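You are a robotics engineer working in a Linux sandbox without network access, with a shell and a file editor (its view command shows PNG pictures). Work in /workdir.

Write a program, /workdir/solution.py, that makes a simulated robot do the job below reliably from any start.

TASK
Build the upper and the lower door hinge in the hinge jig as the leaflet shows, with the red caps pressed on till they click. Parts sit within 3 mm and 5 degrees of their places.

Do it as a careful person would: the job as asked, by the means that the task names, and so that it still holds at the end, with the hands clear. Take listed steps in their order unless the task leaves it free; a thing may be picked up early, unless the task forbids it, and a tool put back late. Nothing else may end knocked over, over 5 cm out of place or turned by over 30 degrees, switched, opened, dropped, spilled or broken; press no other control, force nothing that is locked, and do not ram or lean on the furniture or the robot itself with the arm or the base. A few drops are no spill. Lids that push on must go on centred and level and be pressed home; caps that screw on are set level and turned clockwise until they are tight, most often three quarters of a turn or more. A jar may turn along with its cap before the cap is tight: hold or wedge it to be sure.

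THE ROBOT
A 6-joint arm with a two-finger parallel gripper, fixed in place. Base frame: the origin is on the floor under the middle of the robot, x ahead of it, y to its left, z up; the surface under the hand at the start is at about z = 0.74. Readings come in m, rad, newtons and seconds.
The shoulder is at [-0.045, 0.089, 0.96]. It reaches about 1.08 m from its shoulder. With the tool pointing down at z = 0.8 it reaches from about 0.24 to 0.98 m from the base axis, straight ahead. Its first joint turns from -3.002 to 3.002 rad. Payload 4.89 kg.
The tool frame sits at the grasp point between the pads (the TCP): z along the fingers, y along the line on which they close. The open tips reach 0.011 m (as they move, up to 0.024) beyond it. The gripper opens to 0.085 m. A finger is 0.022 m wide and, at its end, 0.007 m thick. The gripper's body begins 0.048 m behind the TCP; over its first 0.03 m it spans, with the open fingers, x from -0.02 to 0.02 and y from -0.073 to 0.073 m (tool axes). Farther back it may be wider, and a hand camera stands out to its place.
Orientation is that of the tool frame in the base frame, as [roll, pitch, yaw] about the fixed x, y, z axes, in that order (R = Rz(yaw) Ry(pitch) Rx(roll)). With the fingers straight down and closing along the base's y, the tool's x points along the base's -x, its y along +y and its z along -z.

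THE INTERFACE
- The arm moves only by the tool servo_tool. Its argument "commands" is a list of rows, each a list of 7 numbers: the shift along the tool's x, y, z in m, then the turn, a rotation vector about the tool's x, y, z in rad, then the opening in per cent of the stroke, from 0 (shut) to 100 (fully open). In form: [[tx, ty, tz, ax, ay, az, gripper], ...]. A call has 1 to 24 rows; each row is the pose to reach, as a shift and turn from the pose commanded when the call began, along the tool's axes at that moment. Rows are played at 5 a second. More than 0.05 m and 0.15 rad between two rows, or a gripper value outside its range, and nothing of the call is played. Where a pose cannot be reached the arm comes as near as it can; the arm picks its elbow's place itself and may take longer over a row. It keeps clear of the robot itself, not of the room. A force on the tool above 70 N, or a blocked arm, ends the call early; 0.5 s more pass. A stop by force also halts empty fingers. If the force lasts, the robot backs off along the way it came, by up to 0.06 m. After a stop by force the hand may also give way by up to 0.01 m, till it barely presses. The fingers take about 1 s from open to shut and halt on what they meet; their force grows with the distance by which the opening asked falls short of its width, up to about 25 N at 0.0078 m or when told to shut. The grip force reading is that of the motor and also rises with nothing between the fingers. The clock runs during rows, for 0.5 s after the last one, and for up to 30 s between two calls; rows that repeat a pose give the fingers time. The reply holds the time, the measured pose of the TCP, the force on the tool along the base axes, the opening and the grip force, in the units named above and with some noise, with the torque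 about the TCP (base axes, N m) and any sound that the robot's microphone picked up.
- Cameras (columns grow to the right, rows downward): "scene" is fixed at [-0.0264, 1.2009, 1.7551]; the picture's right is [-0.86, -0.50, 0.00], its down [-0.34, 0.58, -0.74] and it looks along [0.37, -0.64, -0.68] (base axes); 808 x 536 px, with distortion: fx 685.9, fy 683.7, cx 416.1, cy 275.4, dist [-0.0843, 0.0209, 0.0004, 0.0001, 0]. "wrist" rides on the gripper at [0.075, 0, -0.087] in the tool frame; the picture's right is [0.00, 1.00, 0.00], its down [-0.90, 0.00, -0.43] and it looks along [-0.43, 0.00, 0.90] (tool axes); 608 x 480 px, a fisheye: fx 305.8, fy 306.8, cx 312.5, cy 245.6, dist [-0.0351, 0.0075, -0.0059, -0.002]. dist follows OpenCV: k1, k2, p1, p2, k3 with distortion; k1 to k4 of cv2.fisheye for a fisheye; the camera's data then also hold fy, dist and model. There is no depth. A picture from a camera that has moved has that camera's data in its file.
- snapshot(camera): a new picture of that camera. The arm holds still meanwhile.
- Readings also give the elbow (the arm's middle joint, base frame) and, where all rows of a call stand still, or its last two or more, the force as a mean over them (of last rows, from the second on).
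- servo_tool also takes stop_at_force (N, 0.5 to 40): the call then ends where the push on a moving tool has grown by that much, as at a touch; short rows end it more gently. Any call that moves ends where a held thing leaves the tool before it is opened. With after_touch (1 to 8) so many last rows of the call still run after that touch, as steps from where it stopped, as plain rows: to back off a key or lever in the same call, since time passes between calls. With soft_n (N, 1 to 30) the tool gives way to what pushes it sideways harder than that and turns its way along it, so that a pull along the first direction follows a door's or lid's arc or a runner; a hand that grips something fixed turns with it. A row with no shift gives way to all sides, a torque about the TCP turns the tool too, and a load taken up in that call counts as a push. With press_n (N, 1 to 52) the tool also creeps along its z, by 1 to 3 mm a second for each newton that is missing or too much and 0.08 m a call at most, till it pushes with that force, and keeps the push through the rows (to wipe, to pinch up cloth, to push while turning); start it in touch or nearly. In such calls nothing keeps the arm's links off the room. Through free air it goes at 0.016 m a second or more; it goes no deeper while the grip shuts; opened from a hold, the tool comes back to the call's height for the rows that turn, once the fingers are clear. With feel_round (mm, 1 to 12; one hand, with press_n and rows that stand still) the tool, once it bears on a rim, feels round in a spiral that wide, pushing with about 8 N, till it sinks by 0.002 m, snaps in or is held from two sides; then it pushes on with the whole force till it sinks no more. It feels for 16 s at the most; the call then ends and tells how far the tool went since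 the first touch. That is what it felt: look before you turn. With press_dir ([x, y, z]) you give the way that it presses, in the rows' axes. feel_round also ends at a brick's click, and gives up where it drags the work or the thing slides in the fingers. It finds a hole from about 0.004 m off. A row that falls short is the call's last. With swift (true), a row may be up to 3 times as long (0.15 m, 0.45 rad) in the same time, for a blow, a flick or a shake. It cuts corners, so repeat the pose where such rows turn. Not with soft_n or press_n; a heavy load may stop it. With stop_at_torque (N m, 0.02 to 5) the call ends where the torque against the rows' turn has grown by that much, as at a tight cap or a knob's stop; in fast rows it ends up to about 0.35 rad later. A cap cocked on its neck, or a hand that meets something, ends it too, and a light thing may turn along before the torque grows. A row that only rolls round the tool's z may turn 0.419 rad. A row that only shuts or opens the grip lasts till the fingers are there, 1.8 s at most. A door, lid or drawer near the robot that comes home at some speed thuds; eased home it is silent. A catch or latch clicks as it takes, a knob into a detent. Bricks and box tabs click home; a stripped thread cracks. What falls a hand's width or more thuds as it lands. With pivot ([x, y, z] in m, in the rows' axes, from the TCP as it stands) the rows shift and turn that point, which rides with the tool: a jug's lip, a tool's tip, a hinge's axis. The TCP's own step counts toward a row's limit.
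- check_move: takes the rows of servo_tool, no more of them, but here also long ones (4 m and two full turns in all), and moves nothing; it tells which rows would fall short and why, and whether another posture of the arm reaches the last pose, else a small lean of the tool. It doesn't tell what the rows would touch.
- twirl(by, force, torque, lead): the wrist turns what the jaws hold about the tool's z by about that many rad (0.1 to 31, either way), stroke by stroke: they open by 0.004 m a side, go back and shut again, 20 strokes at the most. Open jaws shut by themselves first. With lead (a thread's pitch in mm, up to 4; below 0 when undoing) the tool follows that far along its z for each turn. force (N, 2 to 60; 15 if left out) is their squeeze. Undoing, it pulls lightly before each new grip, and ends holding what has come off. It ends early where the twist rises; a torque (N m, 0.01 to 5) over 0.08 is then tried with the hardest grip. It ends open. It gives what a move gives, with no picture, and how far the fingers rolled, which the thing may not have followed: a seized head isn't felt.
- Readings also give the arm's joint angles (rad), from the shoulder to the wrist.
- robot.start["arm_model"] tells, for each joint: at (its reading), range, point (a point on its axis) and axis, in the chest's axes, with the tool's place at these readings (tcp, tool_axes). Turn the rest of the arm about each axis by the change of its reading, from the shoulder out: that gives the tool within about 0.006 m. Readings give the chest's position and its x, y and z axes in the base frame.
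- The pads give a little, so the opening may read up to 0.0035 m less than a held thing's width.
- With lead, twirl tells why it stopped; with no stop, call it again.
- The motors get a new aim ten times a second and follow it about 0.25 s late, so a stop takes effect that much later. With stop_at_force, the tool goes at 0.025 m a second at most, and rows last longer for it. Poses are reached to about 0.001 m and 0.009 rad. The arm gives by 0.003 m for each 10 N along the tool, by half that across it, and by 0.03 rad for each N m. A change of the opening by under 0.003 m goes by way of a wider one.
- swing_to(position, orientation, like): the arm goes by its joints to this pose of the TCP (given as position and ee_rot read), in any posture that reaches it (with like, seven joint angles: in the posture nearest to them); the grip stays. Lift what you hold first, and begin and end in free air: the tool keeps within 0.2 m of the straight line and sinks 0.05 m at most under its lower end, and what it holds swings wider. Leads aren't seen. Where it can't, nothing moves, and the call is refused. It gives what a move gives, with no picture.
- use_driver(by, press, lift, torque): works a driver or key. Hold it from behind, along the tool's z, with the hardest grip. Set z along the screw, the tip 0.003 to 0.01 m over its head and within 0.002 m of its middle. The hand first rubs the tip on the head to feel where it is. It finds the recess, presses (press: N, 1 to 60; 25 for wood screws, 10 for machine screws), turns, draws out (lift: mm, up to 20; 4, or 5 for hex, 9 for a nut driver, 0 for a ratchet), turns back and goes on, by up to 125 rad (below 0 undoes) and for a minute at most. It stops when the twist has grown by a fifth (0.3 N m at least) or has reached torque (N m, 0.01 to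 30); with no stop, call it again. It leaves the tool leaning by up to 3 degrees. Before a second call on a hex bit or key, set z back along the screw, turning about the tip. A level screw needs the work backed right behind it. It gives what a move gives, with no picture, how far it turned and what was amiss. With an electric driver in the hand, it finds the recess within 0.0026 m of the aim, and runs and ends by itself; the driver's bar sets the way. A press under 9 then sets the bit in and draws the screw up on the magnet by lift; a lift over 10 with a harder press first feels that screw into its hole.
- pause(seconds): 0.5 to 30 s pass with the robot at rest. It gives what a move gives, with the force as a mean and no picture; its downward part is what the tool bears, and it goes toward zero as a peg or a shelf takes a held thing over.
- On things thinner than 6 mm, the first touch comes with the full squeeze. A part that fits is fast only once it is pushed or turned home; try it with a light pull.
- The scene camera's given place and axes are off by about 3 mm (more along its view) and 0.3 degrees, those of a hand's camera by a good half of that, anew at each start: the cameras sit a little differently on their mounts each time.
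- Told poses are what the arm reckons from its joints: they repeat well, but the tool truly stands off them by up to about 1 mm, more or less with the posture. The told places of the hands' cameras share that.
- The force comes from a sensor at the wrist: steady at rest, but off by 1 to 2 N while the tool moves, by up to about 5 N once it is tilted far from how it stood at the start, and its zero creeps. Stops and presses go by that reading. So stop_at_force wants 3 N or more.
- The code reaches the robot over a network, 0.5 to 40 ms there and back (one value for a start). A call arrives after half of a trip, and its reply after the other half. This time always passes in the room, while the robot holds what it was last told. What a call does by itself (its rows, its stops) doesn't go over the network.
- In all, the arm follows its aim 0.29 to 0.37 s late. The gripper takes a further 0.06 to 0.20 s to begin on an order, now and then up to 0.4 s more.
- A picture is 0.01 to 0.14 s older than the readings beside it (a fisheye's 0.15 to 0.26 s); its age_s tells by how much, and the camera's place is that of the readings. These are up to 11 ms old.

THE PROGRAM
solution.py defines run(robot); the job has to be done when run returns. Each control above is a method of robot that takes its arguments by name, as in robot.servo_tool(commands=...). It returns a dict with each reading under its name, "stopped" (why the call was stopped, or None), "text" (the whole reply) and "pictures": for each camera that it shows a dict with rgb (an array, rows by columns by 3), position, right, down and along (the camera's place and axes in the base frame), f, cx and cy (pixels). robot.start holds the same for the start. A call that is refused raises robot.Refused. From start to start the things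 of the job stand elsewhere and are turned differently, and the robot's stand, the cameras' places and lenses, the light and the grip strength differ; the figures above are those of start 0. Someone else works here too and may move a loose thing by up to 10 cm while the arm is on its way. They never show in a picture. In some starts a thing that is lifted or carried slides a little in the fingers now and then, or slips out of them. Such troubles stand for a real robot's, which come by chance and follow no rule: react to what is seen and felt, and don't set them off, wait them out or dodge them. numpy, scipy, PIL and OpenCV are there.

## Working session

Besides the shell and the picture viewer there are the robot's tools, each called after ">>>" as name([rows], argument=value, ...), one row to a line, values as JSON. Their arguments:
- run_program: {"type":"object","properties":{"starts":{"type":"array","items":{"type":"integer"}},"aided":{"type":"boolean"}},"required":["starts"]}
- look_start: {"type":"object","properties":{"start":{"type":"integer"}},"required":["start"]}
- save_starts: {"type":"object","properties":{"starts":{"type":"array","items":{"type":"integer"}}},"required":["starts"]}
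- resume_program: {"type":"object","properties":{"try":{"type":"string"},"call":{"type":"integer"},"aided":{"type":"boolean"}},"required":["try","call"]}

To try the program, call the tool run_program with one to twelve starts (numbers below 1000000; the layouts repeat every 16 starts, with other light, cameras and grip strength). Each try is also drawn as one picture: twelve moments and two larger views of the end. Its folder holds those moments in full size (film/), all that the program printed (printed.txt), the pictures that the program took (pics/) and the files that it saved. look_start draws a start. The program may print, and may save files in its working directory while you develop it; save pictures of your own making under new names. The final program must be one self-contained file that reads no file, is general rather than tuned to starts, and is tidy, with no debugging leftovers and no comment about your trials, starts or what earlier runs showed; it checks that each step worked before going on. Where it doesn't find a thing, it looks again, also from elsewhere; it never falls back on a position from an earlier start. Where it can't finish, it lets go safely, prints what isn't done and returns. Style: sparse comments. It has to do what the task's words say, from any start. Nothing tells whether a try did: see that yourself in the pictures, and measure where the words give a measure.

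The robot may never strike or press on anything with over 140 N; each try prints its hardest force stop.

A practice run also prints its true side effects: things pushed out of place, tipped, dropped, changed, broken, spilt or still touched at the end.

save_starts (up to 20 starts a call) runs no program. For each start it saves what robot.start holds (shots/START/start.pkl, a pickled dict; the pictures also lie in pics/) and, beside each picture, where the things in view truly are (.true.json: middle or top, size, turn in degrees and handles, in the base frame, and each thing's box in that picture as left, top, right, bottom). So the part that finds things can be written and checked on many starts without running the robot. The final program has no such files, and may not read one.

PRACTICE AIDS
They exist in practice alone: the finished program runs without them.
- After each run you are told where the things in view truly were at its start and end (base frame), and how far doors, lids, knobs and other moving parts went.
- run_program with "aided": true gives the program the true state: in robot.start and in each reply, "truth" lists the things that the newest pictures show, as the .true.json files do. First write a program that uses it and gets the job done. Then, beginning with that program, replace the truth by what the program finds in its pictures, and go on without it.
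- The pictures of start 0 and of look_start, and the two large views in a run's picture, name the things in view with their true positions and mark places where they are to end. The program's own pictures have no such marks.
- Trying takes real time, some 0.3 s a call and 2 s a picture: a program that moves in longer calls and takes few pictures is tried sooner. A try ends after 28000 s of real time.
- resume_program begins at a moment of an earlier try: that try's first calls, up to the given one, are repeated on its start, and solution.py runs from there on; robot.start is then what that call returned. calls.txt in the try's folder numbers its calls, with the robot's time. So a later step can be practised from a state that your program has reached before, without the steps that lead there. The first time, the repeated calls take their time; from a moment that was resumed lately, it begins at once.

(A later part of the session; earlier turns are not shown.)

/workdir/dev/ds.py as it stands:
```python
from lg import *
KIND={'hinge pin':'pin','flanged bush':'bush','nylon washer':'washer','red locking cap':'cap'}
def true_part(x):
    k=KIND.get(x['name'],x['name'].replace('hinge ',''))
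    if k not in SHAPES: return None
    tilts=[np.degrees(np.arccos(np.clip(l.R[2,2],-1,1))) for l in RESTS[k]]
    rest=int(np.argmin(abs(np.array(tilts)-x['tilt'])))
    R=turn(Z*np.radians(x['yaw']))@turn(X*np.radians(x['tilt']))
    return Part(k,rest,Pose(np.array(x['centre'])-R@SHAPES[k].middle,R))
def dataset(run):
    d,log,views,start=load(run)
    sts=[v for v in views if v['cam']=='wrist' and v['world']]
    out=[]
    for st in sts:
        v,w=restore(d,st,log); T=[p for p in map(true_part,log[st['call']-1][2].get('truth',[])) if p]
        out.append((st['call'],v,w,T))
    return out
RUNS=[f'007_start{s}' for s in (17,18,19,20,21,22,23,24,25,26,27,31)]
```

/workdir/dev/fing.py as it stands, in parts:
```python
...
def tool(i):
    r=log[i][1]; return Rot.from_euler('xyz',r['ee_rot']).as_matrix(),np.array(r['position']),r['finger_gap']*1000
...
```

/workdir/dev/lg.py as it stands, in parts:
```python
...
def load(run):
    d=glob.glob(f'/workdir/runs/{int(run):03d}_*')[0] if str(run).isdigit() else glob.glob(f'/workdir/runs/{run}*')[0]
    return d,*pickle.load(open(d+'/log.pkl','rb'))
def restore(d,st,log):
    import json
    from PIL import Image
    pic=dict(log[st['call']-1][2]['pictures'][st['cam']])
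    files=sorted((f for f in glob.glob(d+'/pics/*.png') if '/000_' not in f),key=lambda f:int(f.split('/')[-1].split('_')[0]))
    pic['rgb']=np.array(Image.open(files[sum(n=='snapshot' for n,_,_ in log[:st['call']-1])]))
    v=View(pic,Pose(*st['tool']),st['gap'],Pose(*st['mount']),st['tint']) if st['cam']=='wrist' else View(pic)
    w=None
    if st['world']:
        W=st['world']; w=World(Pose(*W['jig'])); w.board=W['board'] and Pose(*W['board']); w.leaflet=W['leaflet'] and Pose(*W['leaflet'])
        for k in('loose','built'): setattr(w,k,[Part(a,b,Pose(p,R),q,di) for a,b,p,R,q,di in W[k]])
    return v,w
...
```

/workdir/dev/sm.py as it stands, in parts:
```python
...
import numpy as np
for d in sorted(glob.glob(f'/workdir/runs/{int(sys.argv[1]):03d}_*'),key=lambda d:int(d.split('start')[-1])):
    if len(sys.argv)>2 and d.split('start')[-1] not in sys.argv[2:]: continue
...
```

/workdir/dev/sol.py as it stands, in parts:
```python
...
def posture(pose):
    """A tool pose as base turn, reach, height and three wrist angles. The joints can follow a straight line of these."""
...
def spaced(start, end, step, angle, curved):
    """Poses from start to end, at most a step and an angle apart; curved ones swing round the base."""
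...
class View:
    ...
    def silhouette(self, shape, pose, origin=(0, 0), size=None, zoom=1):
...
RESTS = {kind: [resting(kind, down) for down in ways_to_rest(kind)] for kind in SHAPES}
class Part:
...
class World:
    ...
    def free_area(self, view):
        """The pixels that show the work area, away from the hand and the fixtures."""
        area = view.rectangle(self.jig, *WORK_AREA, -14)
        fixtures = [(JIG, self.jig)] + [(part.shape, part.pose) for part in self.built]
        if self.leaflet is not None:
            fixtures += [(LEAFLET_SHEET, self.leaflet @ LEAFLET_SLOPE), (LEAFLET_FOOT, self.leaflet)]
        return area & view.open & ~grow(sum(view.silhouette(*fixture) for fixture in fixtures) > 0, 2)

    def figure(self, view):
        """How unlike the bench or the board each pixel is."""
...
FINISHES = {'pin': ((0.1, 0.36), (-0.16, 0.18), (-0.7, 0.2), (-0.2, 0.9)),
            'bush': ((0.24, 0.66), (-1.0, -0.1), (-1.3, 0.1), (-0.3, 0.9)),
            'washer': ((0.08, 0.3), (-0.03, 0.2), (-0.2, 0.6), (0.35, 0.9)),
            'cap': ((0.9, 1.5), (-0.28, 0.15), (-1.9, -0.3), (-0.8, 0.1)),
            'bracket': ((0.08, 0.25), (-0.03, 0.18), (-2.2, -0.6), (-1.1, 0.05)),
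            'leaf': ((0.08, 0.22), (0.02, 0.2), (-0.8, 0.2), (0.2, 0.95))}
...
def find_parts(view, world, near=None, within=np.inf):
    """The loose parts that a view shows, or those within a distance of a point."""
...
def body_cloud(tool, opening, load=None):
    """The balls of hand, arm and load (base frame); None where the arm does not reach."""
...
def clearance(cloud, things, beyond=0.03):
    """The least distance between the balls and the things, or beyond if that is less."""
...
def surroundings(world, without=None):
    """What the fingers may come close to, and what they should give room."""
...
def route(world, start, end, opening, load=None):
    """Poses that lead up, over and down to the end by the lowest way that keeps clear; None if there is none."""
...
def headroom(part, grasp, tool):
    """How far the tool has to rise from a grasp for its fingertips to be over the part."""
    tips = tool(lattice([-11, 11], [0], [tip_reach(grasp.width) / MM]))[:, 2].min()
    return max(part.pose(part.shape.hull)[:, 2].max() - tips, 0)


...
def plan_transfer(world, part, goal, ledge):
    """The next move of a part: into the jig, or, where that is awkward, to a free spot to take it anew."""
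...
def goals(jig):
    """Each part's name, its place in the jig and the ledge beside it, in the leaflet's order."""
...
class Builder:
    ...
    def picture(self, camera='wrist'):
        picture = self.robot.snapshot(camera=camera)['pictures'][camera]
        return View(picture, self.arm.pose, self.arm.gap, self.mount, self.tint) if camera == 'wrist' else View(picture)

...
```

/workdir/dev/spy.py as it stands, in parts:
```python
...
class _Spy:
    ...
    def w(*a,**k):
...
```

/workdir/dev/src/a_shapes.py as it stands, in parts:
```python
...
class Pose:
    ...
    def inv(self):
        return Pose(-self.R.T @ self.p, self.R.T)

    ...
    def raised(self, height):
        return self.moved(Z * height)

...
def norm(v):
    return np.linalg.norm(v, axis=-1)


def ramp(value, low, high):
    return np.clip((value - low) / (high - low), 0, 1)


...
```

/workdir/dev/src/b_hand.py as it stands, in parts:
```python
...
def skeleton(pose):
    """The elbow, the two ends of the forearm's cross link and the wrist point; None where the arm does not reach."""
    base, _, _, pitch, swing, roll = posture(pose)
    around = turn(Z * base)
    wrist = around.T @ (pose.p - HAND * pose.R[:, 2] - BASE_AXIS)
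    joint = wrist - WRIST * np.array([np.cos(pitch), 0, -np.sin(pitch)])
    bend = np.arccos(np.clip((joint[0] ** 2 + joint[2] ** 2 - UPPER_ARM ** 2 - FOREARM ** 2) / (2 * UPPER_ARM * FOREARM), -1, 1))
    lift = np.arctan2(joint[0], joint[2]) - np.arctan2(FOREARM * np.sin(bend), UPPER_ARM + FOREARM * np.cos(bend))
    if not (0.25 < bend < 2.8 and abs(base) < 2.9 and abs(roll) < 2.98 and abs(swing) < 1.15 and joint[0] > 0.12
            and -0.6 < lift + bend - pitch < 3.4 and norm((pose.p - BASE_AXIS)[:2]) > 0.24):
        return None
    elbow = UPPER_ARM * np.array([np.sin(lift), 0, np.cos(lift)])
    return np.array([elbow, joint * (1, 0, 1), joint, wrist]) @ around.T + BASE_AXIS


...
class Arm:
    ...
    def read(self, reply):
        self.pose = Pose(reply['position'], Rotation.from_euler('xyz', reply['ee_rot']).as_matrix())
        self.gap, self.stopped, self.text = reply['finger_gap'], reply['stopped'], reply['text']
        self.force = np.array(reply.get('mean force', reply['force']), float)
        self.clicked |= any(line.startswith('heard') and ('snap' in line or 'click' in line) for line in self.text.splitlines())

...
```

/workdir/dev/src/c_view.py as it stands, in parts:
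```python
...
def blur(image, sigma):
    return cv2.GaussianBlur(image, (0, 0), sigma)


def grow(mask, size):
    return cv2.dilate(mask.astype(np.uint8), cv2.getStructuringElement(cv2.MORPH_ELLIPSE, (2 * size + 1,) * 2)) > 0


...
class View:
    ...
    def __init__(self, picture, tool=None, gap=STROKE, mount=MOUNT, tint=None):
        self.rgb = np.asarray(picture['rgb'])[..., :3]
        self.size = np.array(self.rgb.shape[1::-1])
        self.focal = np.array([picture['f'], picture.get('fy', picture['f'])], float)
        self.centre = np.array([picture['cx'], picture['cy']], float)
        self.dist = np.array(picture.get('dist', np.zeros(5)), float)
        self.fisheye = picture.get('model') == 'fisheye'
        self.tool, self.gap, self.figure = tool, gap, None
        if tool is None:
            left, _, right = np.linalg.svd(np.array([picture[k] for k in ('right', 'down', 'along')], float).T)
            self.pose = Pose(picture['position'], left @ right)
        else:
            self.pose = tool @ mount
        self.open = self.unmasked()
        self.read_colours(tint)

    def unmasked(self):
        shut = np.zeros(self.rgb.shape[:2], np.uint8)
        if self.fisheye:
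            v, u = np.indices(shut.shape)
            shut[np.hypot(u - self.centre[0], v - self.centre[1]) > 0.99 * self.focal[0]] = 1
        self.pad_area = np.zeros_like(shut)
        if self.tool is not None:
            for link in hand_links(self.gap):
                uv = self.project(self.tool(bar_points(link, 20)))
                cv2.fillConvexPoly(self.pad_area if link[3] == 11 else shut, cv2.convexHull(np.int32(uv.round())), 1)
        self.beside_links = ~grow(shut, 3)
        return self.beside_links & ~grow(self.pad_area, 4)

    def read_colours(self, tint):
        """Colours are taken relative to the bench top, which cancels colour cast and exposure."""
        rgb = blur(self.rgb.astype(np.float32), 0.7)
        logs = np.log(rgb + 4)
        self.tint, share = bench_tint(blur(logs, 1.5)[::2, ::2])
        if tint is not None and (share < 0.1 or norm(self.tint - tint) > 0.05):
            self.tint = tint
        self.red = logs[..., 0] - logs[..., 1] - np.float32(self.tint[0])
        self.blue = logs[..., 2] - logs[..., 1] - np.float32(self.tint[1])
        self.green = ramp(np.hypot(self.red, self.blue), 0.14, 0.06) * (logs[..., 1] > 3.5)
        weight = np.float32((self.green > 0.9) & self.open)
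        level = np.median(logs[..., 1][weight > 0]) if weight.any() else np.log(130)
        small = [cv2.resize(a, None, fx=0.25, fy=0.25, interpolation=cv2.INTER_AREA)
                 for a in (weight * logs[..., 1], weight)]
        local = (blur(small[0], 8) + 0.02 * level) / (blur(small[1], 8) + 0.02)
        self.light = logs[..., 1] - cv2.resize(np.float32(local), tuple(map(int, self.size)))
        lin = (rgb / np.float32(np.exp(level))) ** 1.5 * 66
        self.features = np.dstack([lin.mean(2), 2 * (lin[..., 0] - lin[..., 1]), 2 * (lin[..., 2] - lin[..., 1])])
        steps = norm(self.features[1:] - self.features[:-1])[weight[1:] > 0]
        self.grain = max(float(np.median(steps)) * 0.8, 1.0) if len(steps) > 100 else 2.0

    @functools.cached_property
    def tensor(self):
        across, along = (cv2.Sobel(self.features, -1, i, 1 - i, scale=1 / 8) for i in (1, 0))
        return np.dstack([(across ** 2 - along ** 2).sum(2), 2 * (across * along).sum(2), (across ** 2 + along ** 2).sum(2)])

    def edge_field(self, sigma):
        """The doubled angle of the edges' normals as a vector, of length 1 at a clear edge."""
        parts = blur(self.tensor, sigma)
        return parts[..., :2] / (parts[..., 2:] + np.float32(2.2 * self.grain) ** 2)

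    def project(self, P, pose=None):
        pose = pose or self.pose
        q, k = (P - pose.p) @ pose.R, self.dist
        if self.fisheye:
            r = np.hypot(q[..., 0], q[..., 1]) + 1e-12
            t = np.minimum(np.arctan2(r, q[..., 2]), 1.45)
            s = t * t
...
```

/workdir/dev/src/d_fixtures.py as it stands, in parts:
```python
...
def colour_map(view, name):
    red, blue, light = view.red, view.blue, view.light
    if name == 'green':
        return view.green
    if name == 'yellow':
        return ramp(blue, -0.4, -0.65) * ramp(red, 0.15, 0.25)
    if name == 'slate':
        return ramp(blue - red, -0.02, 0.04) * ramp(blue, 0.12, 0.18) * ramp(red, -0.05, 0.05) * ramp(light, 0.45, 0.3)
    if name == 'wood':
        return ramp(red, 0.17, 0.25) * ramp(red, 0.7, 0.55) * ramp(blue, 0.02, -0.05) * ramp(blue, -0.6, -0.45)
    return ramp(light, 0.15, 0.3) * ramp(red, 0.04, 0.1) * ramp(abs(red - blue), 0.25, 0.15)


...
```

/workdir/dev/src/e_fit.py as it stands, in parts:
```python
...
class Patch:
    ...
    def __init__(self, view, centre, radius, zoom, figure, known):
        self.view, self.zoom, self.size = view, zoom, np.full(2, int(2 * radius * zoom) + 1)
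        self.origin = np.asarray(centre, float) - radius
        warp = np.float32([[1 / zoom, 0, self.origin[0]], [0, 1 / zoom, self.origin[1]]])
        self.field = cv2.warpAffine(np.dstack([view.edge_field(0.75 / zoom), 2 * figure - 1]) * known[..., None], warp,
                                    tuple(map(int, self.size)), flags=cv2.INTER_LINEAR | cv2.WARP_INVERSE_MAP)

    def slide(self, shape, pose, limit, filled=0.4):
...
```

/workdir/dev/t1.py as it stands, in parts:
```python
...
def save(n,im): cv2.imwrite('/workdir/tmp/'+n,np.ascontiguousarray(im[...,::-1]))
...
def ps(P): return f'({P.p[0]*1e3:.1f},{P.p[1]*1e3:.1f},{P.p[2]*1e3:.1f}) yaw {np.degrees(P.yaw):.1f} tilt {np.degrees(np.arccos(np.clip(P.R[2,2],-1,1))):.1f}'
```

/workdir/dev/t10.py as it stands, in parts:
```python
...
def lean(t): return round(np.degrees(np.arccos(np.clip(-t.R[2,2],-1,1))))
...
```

View /workdir/runs/008_start35/film.png

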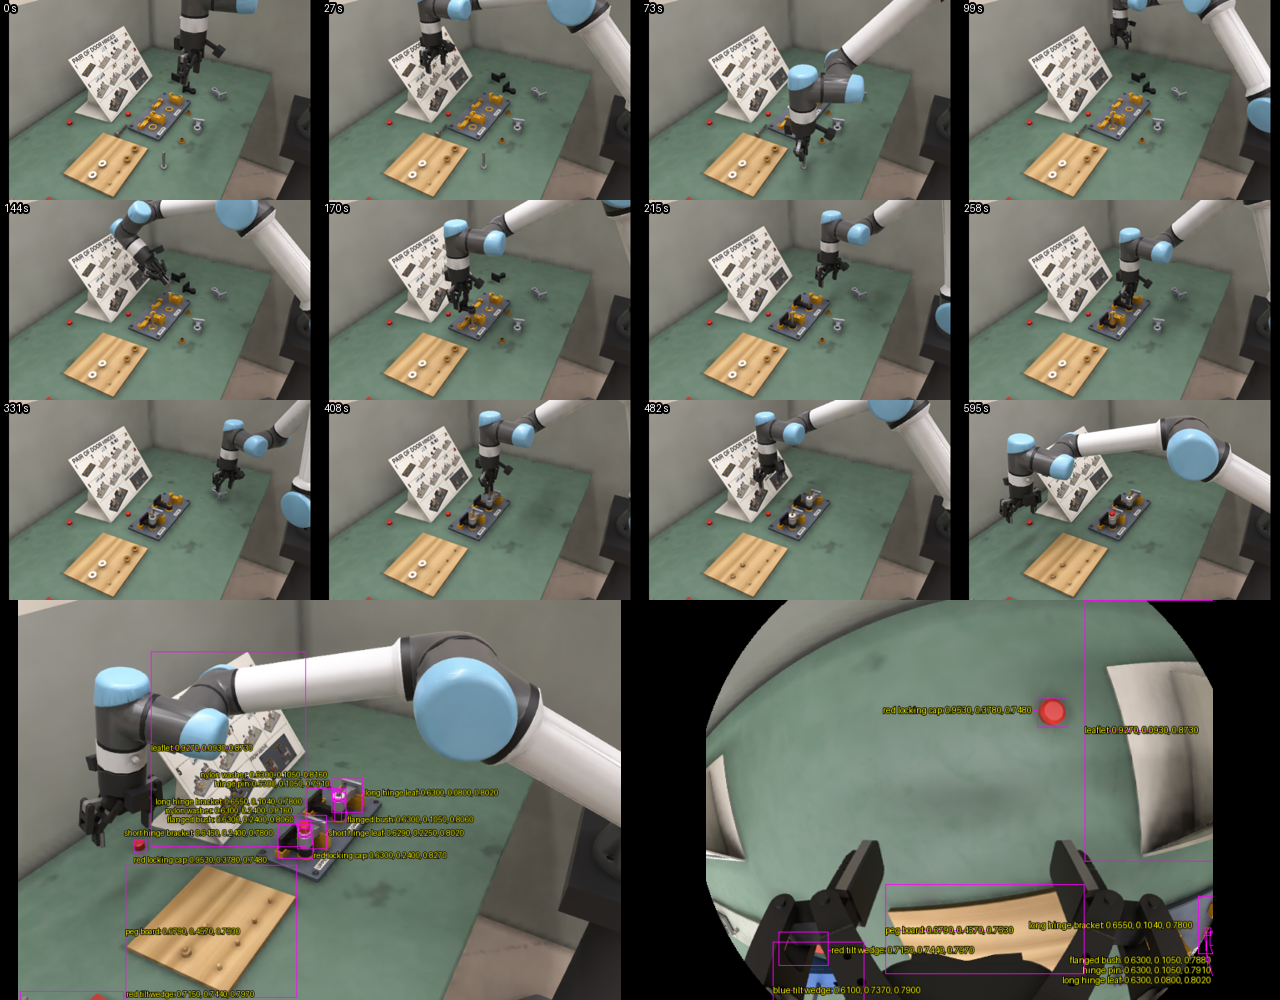

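```bash
cd /workdir/dev; cat > t22.py <<'E'
from ds import *
from t10 import lean
d,log,views,start=load('008_start35'); st=[s for s in views if s['call']==247][0]; v,w=restore(d,st,log)
goal,ledge=list(goals(w.jig))[13][1:]
p=[p for p in find_parts(v,w) if p.kind=='cap'][0]; w.loose=[p]
pl=plan_transfer(w,p,goal,ledge); print(pl.into_jig,pl.cost,pl.grasp.width,lean(pl.pick.tool),ps(pl.pick.tool),posture(pl.pick.tool).round(2),posture(v.tool).round(2))
h=max(headroom(p,pl.grasp,pl.pick.tool)+.016,.035)
end=pl.pick.tool.raised(h)
for z in (0,.03,.06,.08,.1,.12,.15): 
    t=pl.pick.tool.raised(z); c=body_cloud(t,pl.pick.opening); print(z,c is not None and [round(clearance(c,[x],.1),3) for x in sum(surroundings(w),[])[-3:]])
for t in spaced(v.tool,end,.02,.1,True):
    c=body_cloud(t,pl.pick.opening); print(posture(t).round(2),c is not None and [round(clearance(c,[x],.1),3) for x in sum(surroundings(w),[])[-3:]])
print(route(w,v.tool,end,pl.pick.opening))
E
python t22.py
```

```text
True 1.8937153896409957 0.022 37 (944.6,383.2,768.0) yaw 150.0 tilt 142.5 [ 0.39  0.96  0.77 -0.44 -0.5  -0.8 ] [ 0.35  0.92  0.84 -0.25  0.02  2.62]
0 [np.float64(0.007), 0.1, np.float64(0.011)]
0.03 [np.float64(0.019), 0.1, np.float64(0.009)]
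0.06 [np.float64(0.047), 0.1, np.float64(0.008)]
0.08 [np.float64(0.067), 0.1, np.float64(0.006)]
0.1 [np.float64(0.087), 0.1, np.float64(0.005)]
0.12 [0.1, 0.1, np.float64(0.005)]
0.15 [0.1, 0.1, np.float64(0.005)]
[ 0.35  0.92  0.84 -0.26  0.    2.52] [np.float64(0.091), 0.1, np.float64(0.043)]
[ 0.35  0.92  0.84 -0.26 -0.01  2.43] [np.float64(0.089), 0.1, np.float64(0.035)]
[ 0.35  0.93  0.84 -0.27 -0.03  2.33] [np.float64(0.087), 0.1, np.float64(0.027)]
[ 0.36  0.93  0.84 -0.27 -0.04  2.24] [np.float64(0.086), 0.1, np.float64(0.02)]
[ 0.36  0.93  0.84 -0.28 -0.05  2.14] [np.float64(0.085), 0.1, np.float64(0.014)]
[ 0.36  0.93  0.84 -0.28 -0.07  2.05] [np.float64(0.083), 0.1, np.float64(0.008)]
[ 0.36  0.93  0.83 -0.29 -0.08  1.95] [np.float64(0.082), 0.1, np.float64(0.003)]
[ 0.36  0.93  0.83 -0.29 -0.1   1.86] [np.float64(0.08), 0.1, np.float64(-0.002)]
[ 0.36  0.93  0.83 -0.3  -0.11  1.76] [np.float64(0.078), 0.1, np.float64(-0.005)]
[ 0.36  0.93  0.83 -0.3  -0.13  1.67] [np.float64(0.076), 0.1, np.float64(-0.008)]
[ 0.36  0.94  0.83 -0.31 -0.14  1.57] [np.float64(0.072), 0.1, np.float64(-0.007)]
[ 0.36  0.94  0.83 -0.31 -0.16  1.48] [np.float64(0.069), 0.1, np.float64(-0.007)]
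[ 0.37  0.94  0.83 -0.32 -0.17  1.38] [np.float64(0.066), 0.1, np.float64(-0.009)]
[ 0.37  0.94  0.83 -0.33 -0.18  1.29] [np.float64(0.063), 0.1, np.float64(-0.011)]
[ 0.37  0.94  0.83 -0.33 -0.2   1.19] [np.float64(0.061), 0.1, np.float64(-0.01)]
[ 0.37  0.94  0.82 -0.34 -0.21  1.1 ] [np.float64(0.059), 0.1, np.float64(-0.006)]
[ 0.37  0.94  0.82 -0.34 -0.23  1.  ] [np.float64(0.056), 0.1, np.float64(-0.002)]
[ 0.37  0.94  0.82 -0.35 -0.24  0.91] [np.float64(0.054), 0.1, np.float64(0.001)]
[ 0.37  0.94  0.82 -0.35 -0.26  0.81] [np.float64(0.053), 0.1, np.float64(0.005)]
[ 0.37  0.95  0.82 -0.36 -0.27  0.72] [np.float64(0.051), 0.1, np.float64(0.008)]
[ 0.37  0.95  0.82 -0.36 -0.29  0.62] [np.float64(0.049), 0.1, np.float64(0.012)]
[ 0.38  0.95  0.82 -0.37 -0.3   0.53] [np.float64(0.048), 0.1, np.float64(0.016)]
[ 0.38  0.95  0.82 -0.37 -0.31  0.43] [np.float64(0.046), 0.1, np.float64(0.019)]
[ 0.38  0.95  0.82 -0.38 -0.33  0.34] [np.float64(0.045), 0.1, np.float64(0.02)]
[ 0.38  0.95  0.81 -0.38 -0.34  0.24] [np.float64(0.043), 0.1, np.float64(0.017)]
[ 0.38  0.95  0.81 -0.39 -0.36  0.15] [np.float64(0.042), 0.1, np.float64(0.015)]
[ 0.38  0.95  0.81 -0.39 -0.37  0.05] [np.float64(0.039), 0.1, np.float64(0.013)]
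[ 0.38  0.95  0.81 -0.4  -0.39 -0.04] [np.float64(0.037), 0.1, np.float64(0.012)]
[ 0.38  0.96  0.81 -0.4  -0.4  -0.14] [np.float64(0.034), 0.1, np.float64(0.012)]
[ 0.38  0.96  0.81 -0.41 -0.42 -0.23] [np.float64(0.032), 0.1, np.float64(0.012)]
[ 0.39  0.96  0.81 -0.41 -0.43 -0.33] [np.float64(0.03), 0.1, np.float64(0.011)]
[ 0.39  0.96  0.81 -0.42 -0.45 -0.42] [np.float64(0.028), 0.1, np.float64(0.009)]
[ 0.39  0.96  0.81 -0.42 -0.46 -0.52] [np.float64(0.026), 0.1, np.float64(0.008)]
[ 0.39  0.96  0.81 -0.43 -0.47 -0.61] [np.float64(0.025), 0.1, np.float64(0.008)]
[ 0.39  0.96  0.8  -0.43 -0.49 -0.71] [np.float64(0.024), 0.1, np.float64(0.008)]
[ 0.39  0.96  0.8  -0.44 -0.5  -0.8 ] [np.float64(0.023), 0.1, np.float64(0.009)]
None
```

```bash
cd /workdir/dev; cat > mv.py <<'E'
"""mv.py RUN: things that changed place while not in the jig"""
from lg import *
for d in sorted(glob.glob(f'/workdir/runs/{int(sys.argv[1]):03d}_*'),key=lambda d:int(d.split('start')[-1])):
    if len(sys.argv)>2 and d.split('start')[-1] not in sys.argv[2:]: continue
    try: _,log,views,start=load(d.split('/')[-1])
    except Exception: continue
    J=Pose(*[v for v in views if v['world']][-1]['world']['jig']); seen=[]; out=[]
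    for i,(n,k,r) in enumerate([('snapshot',0,start)]+log):
        if n!='snapshot': continue
        for t in r.get('truth',[]):
            if 'centre' not in t: continue
            c=np.array(t['centre']); q=J.inv()(c)
            if any(s[0]==t['name'] and norm(s[1]-c)<.004 and abs(s[2]-t['tilt'])<5 for s in seen): continue
            seen.append((t['name'],c,t['tilt']))
            injig=min(abs(q[0]-.0675),abs(q[0]+.0675))<.03 and -.005<q[1]<.03
            if i>22 and not injig and c[2]<.83: out.append(f"{i}:{t['name'].replace('hinge ','')} j{(q*1e3).round().astype(int)} y{t['yaw']:.0f} t{t['tilt']:.0f}")
    print(d.split('/')[-1],'; '.join(out))
E
python mv.py 8
```

```text
008_start32 
008_start33 65:short bracket j[-100 -211   25] y25 t0; 73:short bracket j[-100 -211    6] y25 t0
008_start34 79:long bracket j[383  85  25] y-137 t90; 90:long bracket j[325  14  25] y180 t1; 97:long bracket j[325  14   6] y180 t0; 123:flanged bush j[-194  157   -6] y-128 t0; 128:red tilt wedge j[-572   84   43] y-90 t10; 262:nylon washer j[-243   48   -2] y-86 t0; 273:nylon washer j[-248   43   -2] y-90 t0
008_start35 
008_start36 81:long bracket j[221   9   6] y160 t0
008_start37 163:flanged bush j[ -51 -214   18] y-77 t117; 170:flanged bush j[ -50 -213   -5] y-78 t113; 178:flanged bush j[ -51 -209   12] y-54 t179; 185:flanged bush j[ -51 -209   -6] y-54 t180
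008_start38 31:pin j[-281   27   33] y16 t0
008_start44 
008_start45 
008_start46 
008_start47 40:red tilt wedge j[-571   83   43] y-135 t10
```

```bash
cd /workdir/dev; python t21.py 008_start37 155 .545 .536 | cut -c1-330; cp ../tmp/a.png ../tmp/b.png; python t21.py 008_start34 217 .554 .51 | cut -c1-330; python - <<'E'
from PIL import Image
a=Image.open('/workdir/tmp/a.png');b=Image.open('/workdir/tmp/b.png')
c=Image.new('RGB',(a.width,a.height*2)); c.paste(b,(0,0)); c.paste(a,(0,a.height)); c.save('/workdir/tmp/a.png')
E
```

```text
    fit bush 1 (535.1,587.8,757.9) yaw 98.4 tilt 180.0 q0.27 col0.83 reg0.10
    fit bush 1 (542.2,536.4,757.6) yaw 98.4 tilt 180.0 q0.51 col1.00 reg0.59
    fit bush 1 (549.3,485.3,757.7) yaw 98.4 tilt 180.0 q0.69 col1.00 reg0.71
blob [176. 175.] 758 False [('washer', 0, np.float64(0.66), 0), ('bush', 1, np.float64(0.47), 180), ('bush', 0, np.float64(0.43), 0), ('pin', 0, np.float64(0.21), 0), ('short leaf', 0, np.float64(0.17), -84), ('long leaf', 0, np.float64(0.16), 150)] {'pin': 0.71, 'bush': 0.36, 'washer': 0.79, 'cap': 0.0, 'bracket': 0.0, 'leaf': 
    fit washer 0 (546.9,534.2,751.8) yaw 0.0 tilt 0.0 q0.15 col0.00 reg0.56
    fit bush 1 (542.2,536.5,757.7) yaw -180.0 tilt 180.0 q0.51 col1.00 reg0.59
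    fit bush 0 (545.9,534.4,758.0) yaw 0.0 tilt 0.0 q0.58 col1.00 reg0.57
    fit pin 0 (544.8,535.4,787.0) yaw 0.0 tilt 0.0 q0.14 col0.07 reg0.33
    fit short leaf 0 (550.8,542.5,767.9) yaw -83.9 tilt 0.0 q0.15 col0.00 reg0.34
blob [176. 175.] 758 True [('bush', 2, np.float64(0.4), 160), ('bush', 3, np.float64(0.29), 154), ('long leaf', 4, np.float64(0.22), 95), ('short leaf', 1, np.float64(0.17), 78), ('pin', 1, np.float64(0.17), -90), ('long leaf', 1, np.float64(0.16), -30)] {'pin': 0.71, 'bush': 0.36, 'washer': 0.79, 'cap': 0.0, 'bracket': 0.0, 'le
    fit bush 2 (548.3,534.3,759.0) yaw 161.2 tilt 116.7 q0.55 col1.00 reg0.52
    fit bush 3 (547.9,533.6,760.8) yaw 153.8 tilt 101.2 q0.49 col1.00 reg0.53
    fit long leaf 4 (547.4,518.9,767.7) yaw 83.3 tilt 92.3 q0.17 col0.00 reg0.43
    fit short leaf 1 (553.1,532.8,763.3) yaw 80.2 tilt 169.5 q0.13 col0.00 reg0.35
    fit pin 1 (581.1,506.8,758.0) yaw -89.8 tilt 95.2 q0.20 col0.46 reg0.32
blob [204. 135.] 570 False [('bush', 1, np.float64(0.68), 180), ('bush', 0, np.float64(0.64), 0), ('pin', 0, np.float64(0.16), 0)] {'pin': 0.32, 'bush': 1.0, 'washer': 0.0, 'cap': 0.0, 'bracket': 0.0, 'leaf': 0.0} [ 0.36 -0.33 -0.17  0.49]
    fit bush 1 (542.2,536.5,757.7) yaw -180.0 tilt 180.0 q0.50 col1.00 reg0.59
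    fit bush 0 (541.3,537.0,758.0) yaw 0.0 tilt 0.0 q0.43 col1.00 reg0.56
    fit pin 0 (544.7,535.4,787.0) yaw 0.0 tilt 0.0 q0.14 col0.07 reg0.34
blob [204. 135.] 570 True [('bush', 2, np.float64(0.58), 158), ('bush', 3, np.float64(0.44), -14), ('pin', 1, np.float64(0.12), 84)] {'pin': 0.32, 'bush': 1.0, 'washer': 0.0, 'cap': 0.0, 'bracket': 0.0, 'leaf': 0.0} [ 0.36 -0.33 -0.17  0.49]
    fit bush 2 (548.3,534.2,759.0) yaw 160.2 tilt 116.4 q0.55 col1.00 reg0.53
    fit bush 3 (541.0,535.4,761.3) yaw -15.7 tilt 97.5 q0.45 col1.00 reg0.55
    fit pin 1 (540.3,511.1,757.9) yaw 83.3 tilt 95.3 q0.16 col0.12 reg0.37
blob [170.  93.] 156 False [('bush', 1, np.float64(0.34), 180), ('bush', 0, np.float64(0.27), 0)] {'pin': 0.61, 'bush': 1.0, 'washer': 0.0, 'cap': 0.0, 'bracket': 0.0, 'leaf': 0.0} [ 0.39 -0.26 -0.12  0.17]
    fit bush 1 (544.4,494.7,758.0) yaw -180.0 tilt 180.0 q0.54 col1.00 reg0.62
    fit bush 0 (548.6,487.2,758.0) yaw -0.0 tilt 0.0 q0.49 col1.00 reg0.61
blob [220. 134.] 112 False [('bush', 1, np.float64(0.31), 180), ('bush', 0, np.float64(0.24), 0)] {'pin': 0.75, 'bush': 1.0, 'washer': 0.0, 'cap': 0.0, 'bracket': 0.0, 'leaf': 0.0} [ 0.39 -0.22 -0.15  0.08]
    fit bush 1 (536.6,539.4,758.0) yaw -180.0 tilt 180.0 q0.46 col1.00 reg0.54
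    fit bush 0 (540.6,537.7,758.0) yaw 0.0 tilt 0.0 q0.49 col1.00 reg0.55
=> bush 1 (549.3,485.3,757.7) yaw 98.4 tilt 180.0 q0.69 d0.22
=> bush 2 (548.3,534.2,759.0) yaw 160.2 tilt 116.4 q0.55 d0.20
    fit bush 1 (555.2,557.7,758.0) yaw 90.0 tilt 180.0 q0.28 col1.00 reg0.12
    fit bush 1 (555.0,507.3,757.7) yaw 90.0 tilt 180.0 q0.49 col0.69 reg0.65
blob [416. 133.] 546 False [('bush', 1, np.float64(0.71), 180), ('bush', 0, np.float64(0.66), 0), ('washer', 0, np.float64(0.51), 0), ('pin', 0, np.float64(0.33), 0), ('short leaf', 0, np.float64(0.14), 178), ('long leaf', 0, np.float64(0.1), -18)] {'pin': 0.96, 'bush': 1.0, 'washer': 0.38, 'cap': 0.0, 'bracket': 0.0, 'leaf': 0.
    fit bush 1 (555.0,507.1,758.1) yaw -180.0 tilt 180.0 q0.49 col0.70 reg0.64
    fit bush 0 (554.6,511.5,758.5) yaw 0.0 tilt 0.0 q0.40 col0.42 reg0.68
    fit washer 0 (554.6,512.0,752.2) yaw 0.0 tilt 0.0 q0.39 col0.77 reg0.61
    fit pin 0 (555.7,511.6,787.6) yaw 0.0 tilt 0.0 q0.36 col1.00 reg0.35
    fit short leaf 0 (552.5,490.1,768.2) yaw -180.0 tilt 0.0 q0.12 col0.00 reg0.26
blob [416. 133.] 546 True [('bush', 2, np.float64(0.64), -82), ('bush', 3, np.float64(0.46), 98), ('pin', 1, np.float64(0.28), -90), ('short leaf', 1, np.float64(0.13), -2), ('short leaf', 2, np.float64(0.12), 75), ('long leaf', 3, np.float64(0.12), -94)] {'pin': 0.96, 'bush': 1.0, 'washer': 0.38, 'cap': 0.0, 'bracket': 0.0, 'le
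    fit bush 2 (554.1,513.3,759.2) yaw -81.3 tilt 118.7 q0.54 col0.78 reg0.68
    fit bush 3 (556.4,506.4,762.0) yaw 96.8 tilt 95.9 q0.38 col0.85 reg0.56
    fit pin 1 (553.9,544.4,758.5) yaw -90.0 tilt 95.2 q0.40 col1.00 reg0.29
    fit short leaf 1 (551.5,483.4,765.8) yaw 0.8 tilt 162.7 q0.11 col0.00 reg0.20
    fit short leaf 2 (545.6,493.4,780.3) yaw 75.8 tilt 86.9 q0.10 col0.00 reg0.25
blob [399. 126.] 85 False [('bush', 1, np.float64(0.34), 180), ('bush', 0, np.float64(0.27), 0), ('pin', 0, np.float64(0.16), 0)] {'pin': 0.6, 'bush': 1.0, 'washer': 0.0, 'cap': 0.0, 'bracket': 0.0, 'leaf': 0.0} [ 0.44 -0.22 -0.42 -0.16]
    fit bush 1 (554.6,500.7,758.4) yaw -180.0 tilt 180.0 q0.51 col1.00 reg0.56
    fit bush 0 (553.6,502.3,758.4) yaw -0.0 tilt 0.0 q0.42 col1.00 reg0.54
    fit pin 0 (555.0,502.8,787.4) yaw 0.0 tilt 0.0 q0.38 col1.00 reg0.42
=> bush 2 (554.1,513.3,759.2) yaw -81.3 tilt 118.7 q0.54 d0.20
```

View /workdir/tmp/a.png

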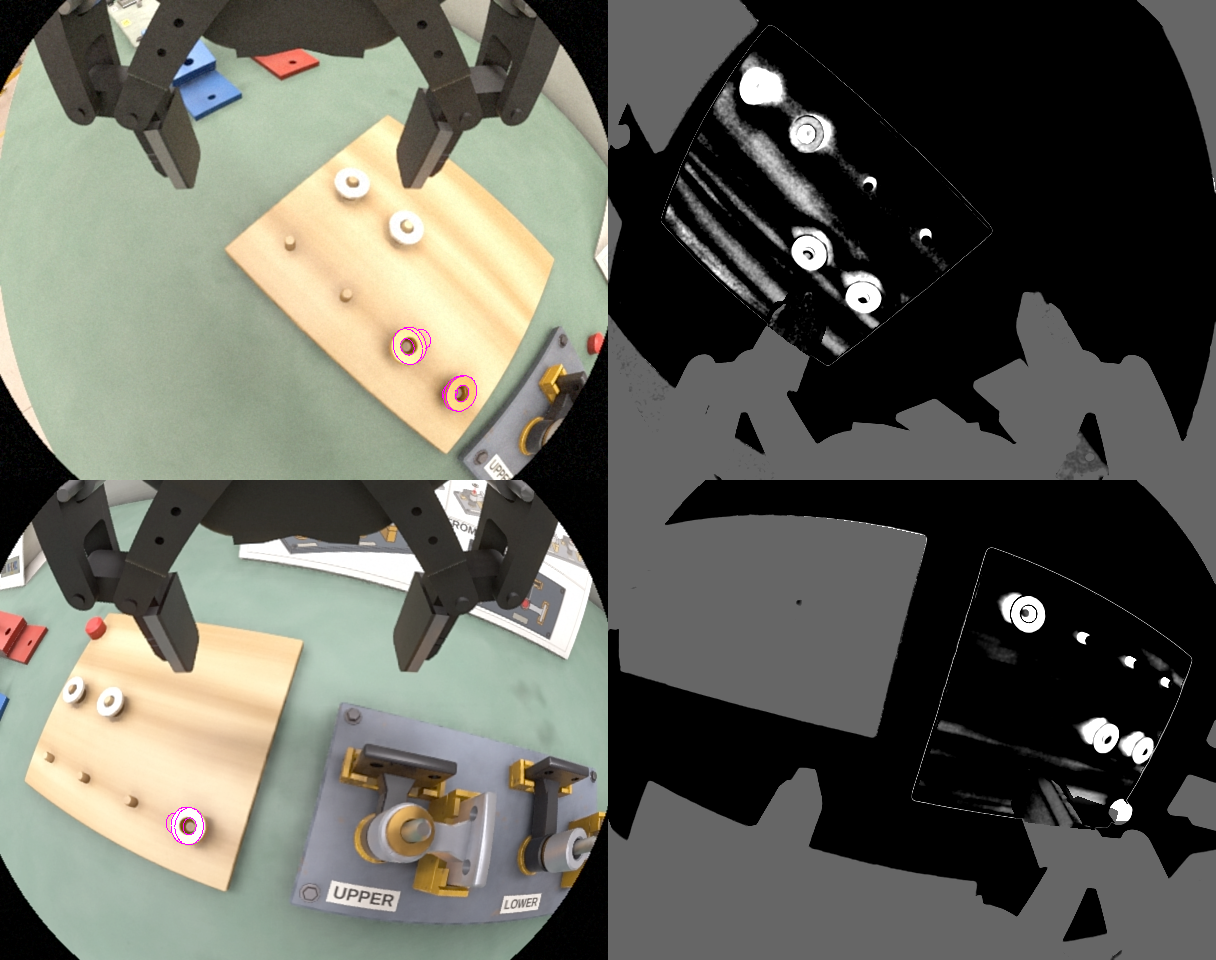

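```bash
cd /workdir/dev; cat > t23.py <<'E'
from lg import *
import collections
N={'hinge pin':2,'flanged bush':4,'nylon washer':2,'red locking cap':2}
for d in sorted(glob.glob('/workdir/runs/00[78]_*')):
    try: _,log,views,start=load(d.split('/')[-1])
    except Exception: continue
    seen=collections.defaultdict(list)
    for i,(n,k,r) in enumerate([('snapshot',0,start)]+log[:(24 if '008' in d else 99)]):
        if n!='snapshot': continue
        for t in r.get('truth',[]):
            if 'centre' not in t: continue
            c=np.array(t['centre'])
            if not any(norm(s[1]-c)<.004 for s in seen[t['name']]): seen[t['name']].append((i,c))
    print(d[-11:],[(k,[(i,(c*1e3).astype(int).tolist()) for i,c in v]) for k,v in seen.items() if len(v)>N.get(k,1)])
print(sorted(seen))
E
python t23.py | cut -c1-250
```

```text
007_start17 []
007_start18 []
007_start19 []
007_start20 []
007_start21 []
007_start22 []
007_start23 []
007_start24 []
007_start25 []
007_start26 []
007_start27 []
007_start31 []
008_start32 []
008_start33 []
008_start34 []
008_start35 []
008_start36 []
008_start37 []
008_start38 []
008_start44 []
008_start45 []
008_start46 []
008_start47 []
['blue tilt wedge', 'flanged bush', 'hinge pin', 'leaflet', 'long hinge bracket', 'long hinge leaf', 'nylon washer', 'peg board', 'red locking cap', 'short hinge bracket', 'short hinge leaf']
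```

```bash
cd /workdir/dev; cat t1.py; cat t8.py | head -20; cat build.py; cp -r src ../tmp/src_run008; cat > t24.py <<'E'
"""colour statistics of true parts in wrist views"""
from ds import *
from multiprocessing import Pool
cv2.setNumThreads(1)
def one(run):
    try: d,log,views,start=load(run)
    except Exception: return []
    out=[]
    for st in views:
        if st['cam']!='wrist' or not st['world'] or st['load'] or st['call']<9: continue
        v,w=restore(d,st,log); known=w.free_area(v)
        for p in map(true_part,log[st['call']-1][2].get('truth',[])):
            if not p or norm(p.middle-v.pose.p)>.36 or p.odd: continue
            m=cv2.erode(v.silhouette(p.shape,p.pose),np.ones((2,2)))>0
            if m.sum()<50 or known[m].mean()<.8: continue
            m&=v.open
            out.append((p.kind.split()[-1],run,st['call'],np.percentile(v.red[m],70),np.percentile(v.blue[m],30),*np.percentile(v.light[m],(15,50,85))))
    return out
if __name__=='__main__':
    with Pool(2) as P: R=sum(P.map(one,[d.split('/')[-1] for d in glob.glob('/workdir/runs/00[78]_*')],1),[])
    pickle.dump(R,open('/workdir/tmp/col.pkl','wb'))
    for k in FINISHES:
        A=np.array([r[3:] for r in R if r[0]==k]); print(k,len(A),FINISHES[k])
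        for n,c in zip(('red','blue','l15','l50','l85'),A.T): print('   ',n,np.percentile(c,(0,1,5,50,95,99,100)).round(2))
E
time python t24.py
```

```text
from sol import *
import pickle
def tool_of(r): return Pose(r['position'],Rotation.from_euler('xyz',r['ee_rot']).as_matrix())
def save(n,im): cv2.imwrite('/workdir/tmp/'+n,np.ascontiguousarray(im[...,::-1]))
if __name__=='__main__':
    log,_=pickle.load(open('../runs/003_start0/log.pkl','rb'))
    M=MOUNT@Pose(np.array([1.72,2.39,-1.9])*MM)
    out=[]
    for i in (3,41,43,46):
        v=View(log[i][2]['pictures']['wrist'],tool_of(log[i][1]),log[i][1]['finger_gap'],M)
        im=((v.rgb/255.)**.6*255).astype(np.uint8); e=grow(~v.open,1)&v.open; im[e]=(255,0,255); out.append(im[::-1,::-1])
    rows=[np.hstack(out[:3])]
    for s,c in ((8,'wrist'),(12,'scene')):
        d=pickle.load(open(f'../shots/{s}/start.pkl','rb')); v=View(d['pictures'][c],tool_of(d) if c=='wrist' else None)
        def cm(a,lo,hi): return cv2.applyColorMap((ramp(a,lo,hi)*255).astype(np.uint8),cv2.COLORMAP_TURBO)[...,::-1]
        rows.append(np.hstack([x[-480:,100:708] if c=='scene' else x[::-1,::-1] for x in (cm(v.red,-.2,.8),cm(v.blue,-1.2,.6),cm(v.light,-1.2,.8))]))
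    save('a.png',np.vstack(rows))
def overlay(v,items,crop=None,sc=3,flip=True):
    """items: (shape,pose,colour)"""
    uvs=[]
    for sh,po,col in items:
        P,T,rim=sh.contour(po.inv()(v.pose.p)); uvs.append(v.project(po(P)))
    if crop is None: x=y=0; w,h=v.size
    else:
        c=(uvs[0].min(0)+uvs[0].max(0))/2; x,y,w,h=int(c[0]-crop),int(c[1]-crop),2*crop,2*crop
    im=cv2.warpAffine(v.rgb,np.array([[sc,0,(-x+.5)*sc-.5],[0,sc,(-y+.5)*sc-.5]],float),(int(w*sc),int(h*sc)),flags=cv2.INTER_CUBIC)
    im=((im/255.)**.75*255).astype(np.uint8)
    for uv,(_,_,col) in zip(uvs,items):
        q=((uv-[x,y]+.5)*sc-.5).round().astype(int); q=q[(q>=0).all(1)&(q<im.shape[1::-1]).all(1)]
        im[q[:,1],q[:,0]]=col
    return np.ascontiguousarray(im[::-1,::-1] if flip and v.fisheye else im)
def label(im,t,at=(3,14)): cv2.putText(im,t,at,0,.45,(255,255,0),1,cv2.LINE_AA); return im
def sheet(ims,n):
    h=max(i.shape[0] for i in ims); w=max(i.shape[1] for i in ims)
    ims=[np.pad(i,((0,h-i.shape[0]),(0,w-i.shape[1]),(0,0))) for i in ims]; ims=ims+[ims[0]*0]*(-len(ims)%n)
    return np.vstack([np.hstack(ims[i:i+n]) for i in range(0,len(ims),n)])
def ps(P): return f'({P.p[0]*1e3:.1f},{P.p[1]*1e3:.1f},{P.p[2]*1e3:.1f}) yaw {np.degrees(P.yaw):.1f} tilt {np.degrees(np.arccos(np.clip(P.R[2,2],-1,1))):.1f}'
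from t1 import *
import json
# colour statistics of parts in start wrist pictures
def truth_pose(x):
    kind={'hinge pin':'pin','flanged bush':'bush','nylon washer':'washer','red locking cap':'cap'}.get(x['name'],x['name'].replace('hinge ',''))
    if kind not in SHAPES: return None,None
    R=turn(Z*np.radians(x['yaw']))@turn(X*np.radians(x['tilt']))
    return kind,Pose(np.array(x['centre'])-R@SHAPES[kind].middle,R)
if __name__=='__main__':
    rows={}
    ims=[]
    for s in range(16):
        d=pickle.load(open(f'../shots/{s}/start.pkl','rb')); v=View(d['pictures']['wrist'],tool_of(d))
        T=json.load(open(f'../shots/{s}/pics/000_wrist.true.json'))['things']
        for x in T:
            k,P=truth_pose(x)
            if k is None or x['tilt'] not in (0,180): continue
            if norm(P.p-v.pose.p)>0.52: continue
            P,q=refine([v],SHAPES[k],P,(.004,.004,.0001,.001,.001,.02),(5,4,3,2))
            m=v.silhouette(SHAPES[k],P)>0
import glob,sys,os
here=os.path.dirname(os.path.abspath(__file__))
src=''.join(open(f).read() for f in sorted(glob.glob(here+'/src/*.py')))
open(here+'/sol.py','w').write(src)
if len(sys.argv)>1:
    for extra in sys.argv[1:]:
        if extra!='final': src+='\n\n'+open(here+'/'+extra).read()
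    open(here+'/../solution.py','w').write(src)
pin 189 ((0.1, 0.36), (-0.16, 0.18), (-0.7, 0.2), (-0.2, 0.9))
    red [0.06 0.11 0.13 0.2  0.36 0.38 0.39]
    blue [-0.19 -0.17 -0.15 -0.    0.12  0.14  0.14]
    l15 [-0.63 -0.58 -0.54 -0.4   0.02  0.1   0.12]
    l50 [-0.42 -0.4  -0.34 -0.18  0.49  0.6   0.63]
    l85 [-0.17 -0.13 -0.05  0.37  0.74  0.79  0.82]
bush 876 ((0.24, 0.66), (-1.0, -0.1), (-1.3, 0.1), (-0.3, 0.9))
    red [0.22 0.24 0.29 0.49 0.59 0.63 0.69]
    blue [-1.05 -0.89 -0.82 -0.6  -0.22 -0.07 -0.  ]
    l15 [-1.34 -1.15 -0.91 -0.64 -0.21 -0.07  0.  ]
    l50 [-0.56 -0.48 -0.38  0.13  0.52  0.65  0.78]
    l85 [-0.33 -0.19 -0.1   0.27  0.64  0.76  0.95]
washer 483 ((0.08, 0.3), (-0.03, 0.2), (-0.2, 0.6), (0.35, 0.9))
    red [0.13 0.13 0.16 0.21 0.25 0.27 0.29]
    blue [-0.06 -0.02  0.01  0.05  0.09  0.11  0.13]
    l15 [-0.38 -0.25 -0.08  0.12  0.26  0.31  0.36]
    l50 [0.22 0.27 0.35 0.53 0.67 0.72 0.79]
    l85 [0.29 0.35 0.39 0.58 0.72 0.77 0.82]
cap 645 ((0.9, 1.5), (-0.28, 0.15), (-1.9, -0.3), (-0.8, 0.1))
    red [0.8  1.03 1.09 1.18 1.36 1.41 1.45]
    blue [-0.32 -0.29 -0.22 -0.01  0.    0.02  0.04]
    l15 [-1.79 -1.64 -1.55 -1.23 -0.83 -0.74 -0.63]
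    l50 [-1.15 -0.96 -0.81 -0.58 -0.34 -0.26 -0.14]
    l85 [-0.88 -0.66 -0.59 -0.31 -0.18 -0.07  0.01]
bracket 436 ((0.08, 0.25), (-0.03, 0.18), (-2.2, -0.6), (-1.1, 0.05))
    red [0.06 0.11 0.17 0.19 0.2  0.21 0.22]
    blue [-0.02 -0.    0.02  0.06  0.12  0.13  0.15]
    l15 [-1.95 -1.91 -1.66 -1.15 -0.82 -0.75 -0.67]
    l50 [-1.53 -1.39 -1.18 -0.49 -0.33 -0.28 -0.15]
    l85 [-0.86 -0.75 -0.67 -0.09  0.19  0.2   0.21]
leaf 272 ((0.08, 0.22), (0.02, 0.2), (-0.8, 0.2), (0.2, 0.95))
    red [0.04 0.07 0.11 0.16 0.18 0.19 0.2 ]
    blue [0.03 0.04 0.05 0.11 0.16 0.17 0.18]
    l15 [-0.74 -0.68 -0.63 -0.35 -0.12 -0.03  0.02]
    l50 [-0.43 -0.39 -0.28  0.06  0.53  0.57  0.61]
    l85 [-0.34 -0.25  0.21  0.5   0.83  0.92  0.97]
real	0m33.880s
user	1m2.911s
sys	0m1.901s
```

```bash
cd /workdir/dev; python - <<'E'
import re
def sub(f,a,b,n=1):
    s=open(f).read(); assert s.count(a)>=1,(f,a); open(f,'w').write(s.replace(a,b) if n==0 else s.replace(a,b,n))
# --- lighter views
f='src/c_view.py'
sub(f,"""        self.rgb = np.asarray(picture['rgb'])[..., :3]
        self.size = np.array(self.rgb.shape[1::-1])
""","""        rgb = np.asarray(picture['rgb'])[..., :3]
        self.size = np.array(rgb.shape[1::-1])
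""")
sub(f,"""        self.open = self.unmasked()
        self.read_colours(tint)

    def unmasked(self):
        shut = np.zeros(self.rgb.shape[:2], np.uint8)
""","""        self.mask_hand()
        self.read_colours(blur(rgb.astype(np.float32), 0.7), tint)

    def mask_hand(self):
        shut = np.zeros(self.size[::-1], np.uint8)
""")
sub(f,"self.pad_area","pad_area",0)
sub(f,"        return self.beside_links & ~grow(pad_area, 4)","        self.open = self.beside_links & ~grow(pad_area, 4)")
sub(f,"def read_colours(self, tint):","def read_colours(self, rgb, tint):")
sub(f,"        rgb = blur(self.rgb.astype(np.float32), 0.7)\n","")
sub(f,"""        self.green = ramp(np.hypot(self.red, self.blue), 0.14, 0.06) * (logs[..., 1] > 3.5)
        weight = np.float32((self.green > 0.9) & self.open)
""","""        weight = np.float32((np.hypot(self.red, self.blue) < 0.068) & (logs[..., 1] > 3.5) & self.open)
""")
sub(f,"""    @functools.cached_property
    def tensor(self):
        across, along = (cv2.Sobel(self.features, -1, i, 1 - i, scale=1 / 8) for i in (1, 0))
        return np.dstack([(across ** 2 - along ** 2).sum(2), 2 * (across * along).sum(2), (across ** 2 + along ** 2).sum(2)])

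    def edge_field(self, sigma):
        \"\"\"The doubled angle of the edges' normals as a vector, of length 1 at a clear edge.\"\"\"
        parts = blur(self.tensor, sigma)
""","""    def edge_field(self, window, sigma):
        \"\"\"The doubled angle of the edges' normals as a vector, of length 1 at a clear edge.\"\"\"
        dx, dy = (cv2.Sobel(self.features[window], -1, i, 1 - i, scale=1 / 8) for i in (1, 0))
        parts = blur(np.dstack([(dx * dx - dy * dy).sum(2), 2 * (dx * dy).sum(2), (dx * dx + dy * dy).sum(2)]), sigma)
""")
f='src/d_fixtures.py'
sub(f,"""    if name == 'green':
        return view.green
""","")
f='src/e_fit.py'
sub(f,"""        warp = np.float32([[1 / zoom, 0, self.origin[0]], [0, 1 / zoom, self.origin[1]]])
        self.field = cv2.warpAffine(np.dstack([view.edge_field(0.75 / zoom), 2 * figure - 1]) * known[..., None], warp,
                                    tuple(map(int, self.size)), flags=cv2.INTER_LINEAR | cv2.WARP_INVERSE_MAP)
""","""        low = np.maximum(self.origin.astype(int) - 4, 0)
        window = tuple(slice(start, start + int(2 * radius) + 10) for start in low[::-1])
        field = np.dstack([view.edge_field(window, 0.75 / zoom), 2 * figure[window] - 1]) * known[window][..., None]
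        warp = np.column_stack([np.eye(2) / zoom, self.origin - low])
        self.field = cv2.warpAffine(field, warp, tuple(map(int, self.size)), flags=cv2.INTER_LINEAR | cv2.WARP_INVERSE_MAP)
""")
f='src/b_hand.py'
sub(f,"0.25 < bend < 2.8","0.25 < bend < 2.72")
sub('lg.py',"    w=None\n","    v.rgb=pic['rgb']; w=None\n")
sub('lg.py',"Part(a,b,Pose(p,R),q,di)","Part(a,RESTS[a][b] if isinstance(b,int) else b,Pose(p,R),q,di)")
E
grep -n "green" src/*.py
```

```text
src/c_view.py:24:    """The log red/green and blue/green of the commonest green, and the share of the picture that has it."""
src/c_view.py:26:    green = (u + v < -0.18) & (u < 0) & (v < 0.05) & (logs[..., 1] > 3.8)
src/c_view.py:27:    counts, us, vs = np.histogram2d(u[green], v[green], 60, [[-0.6, 0.1]] * 2)
src/c_view.py:29:    near = green & (abs(u - us[i]) < 0.05) & (abs(v - vs[j]) < 0.05)
```

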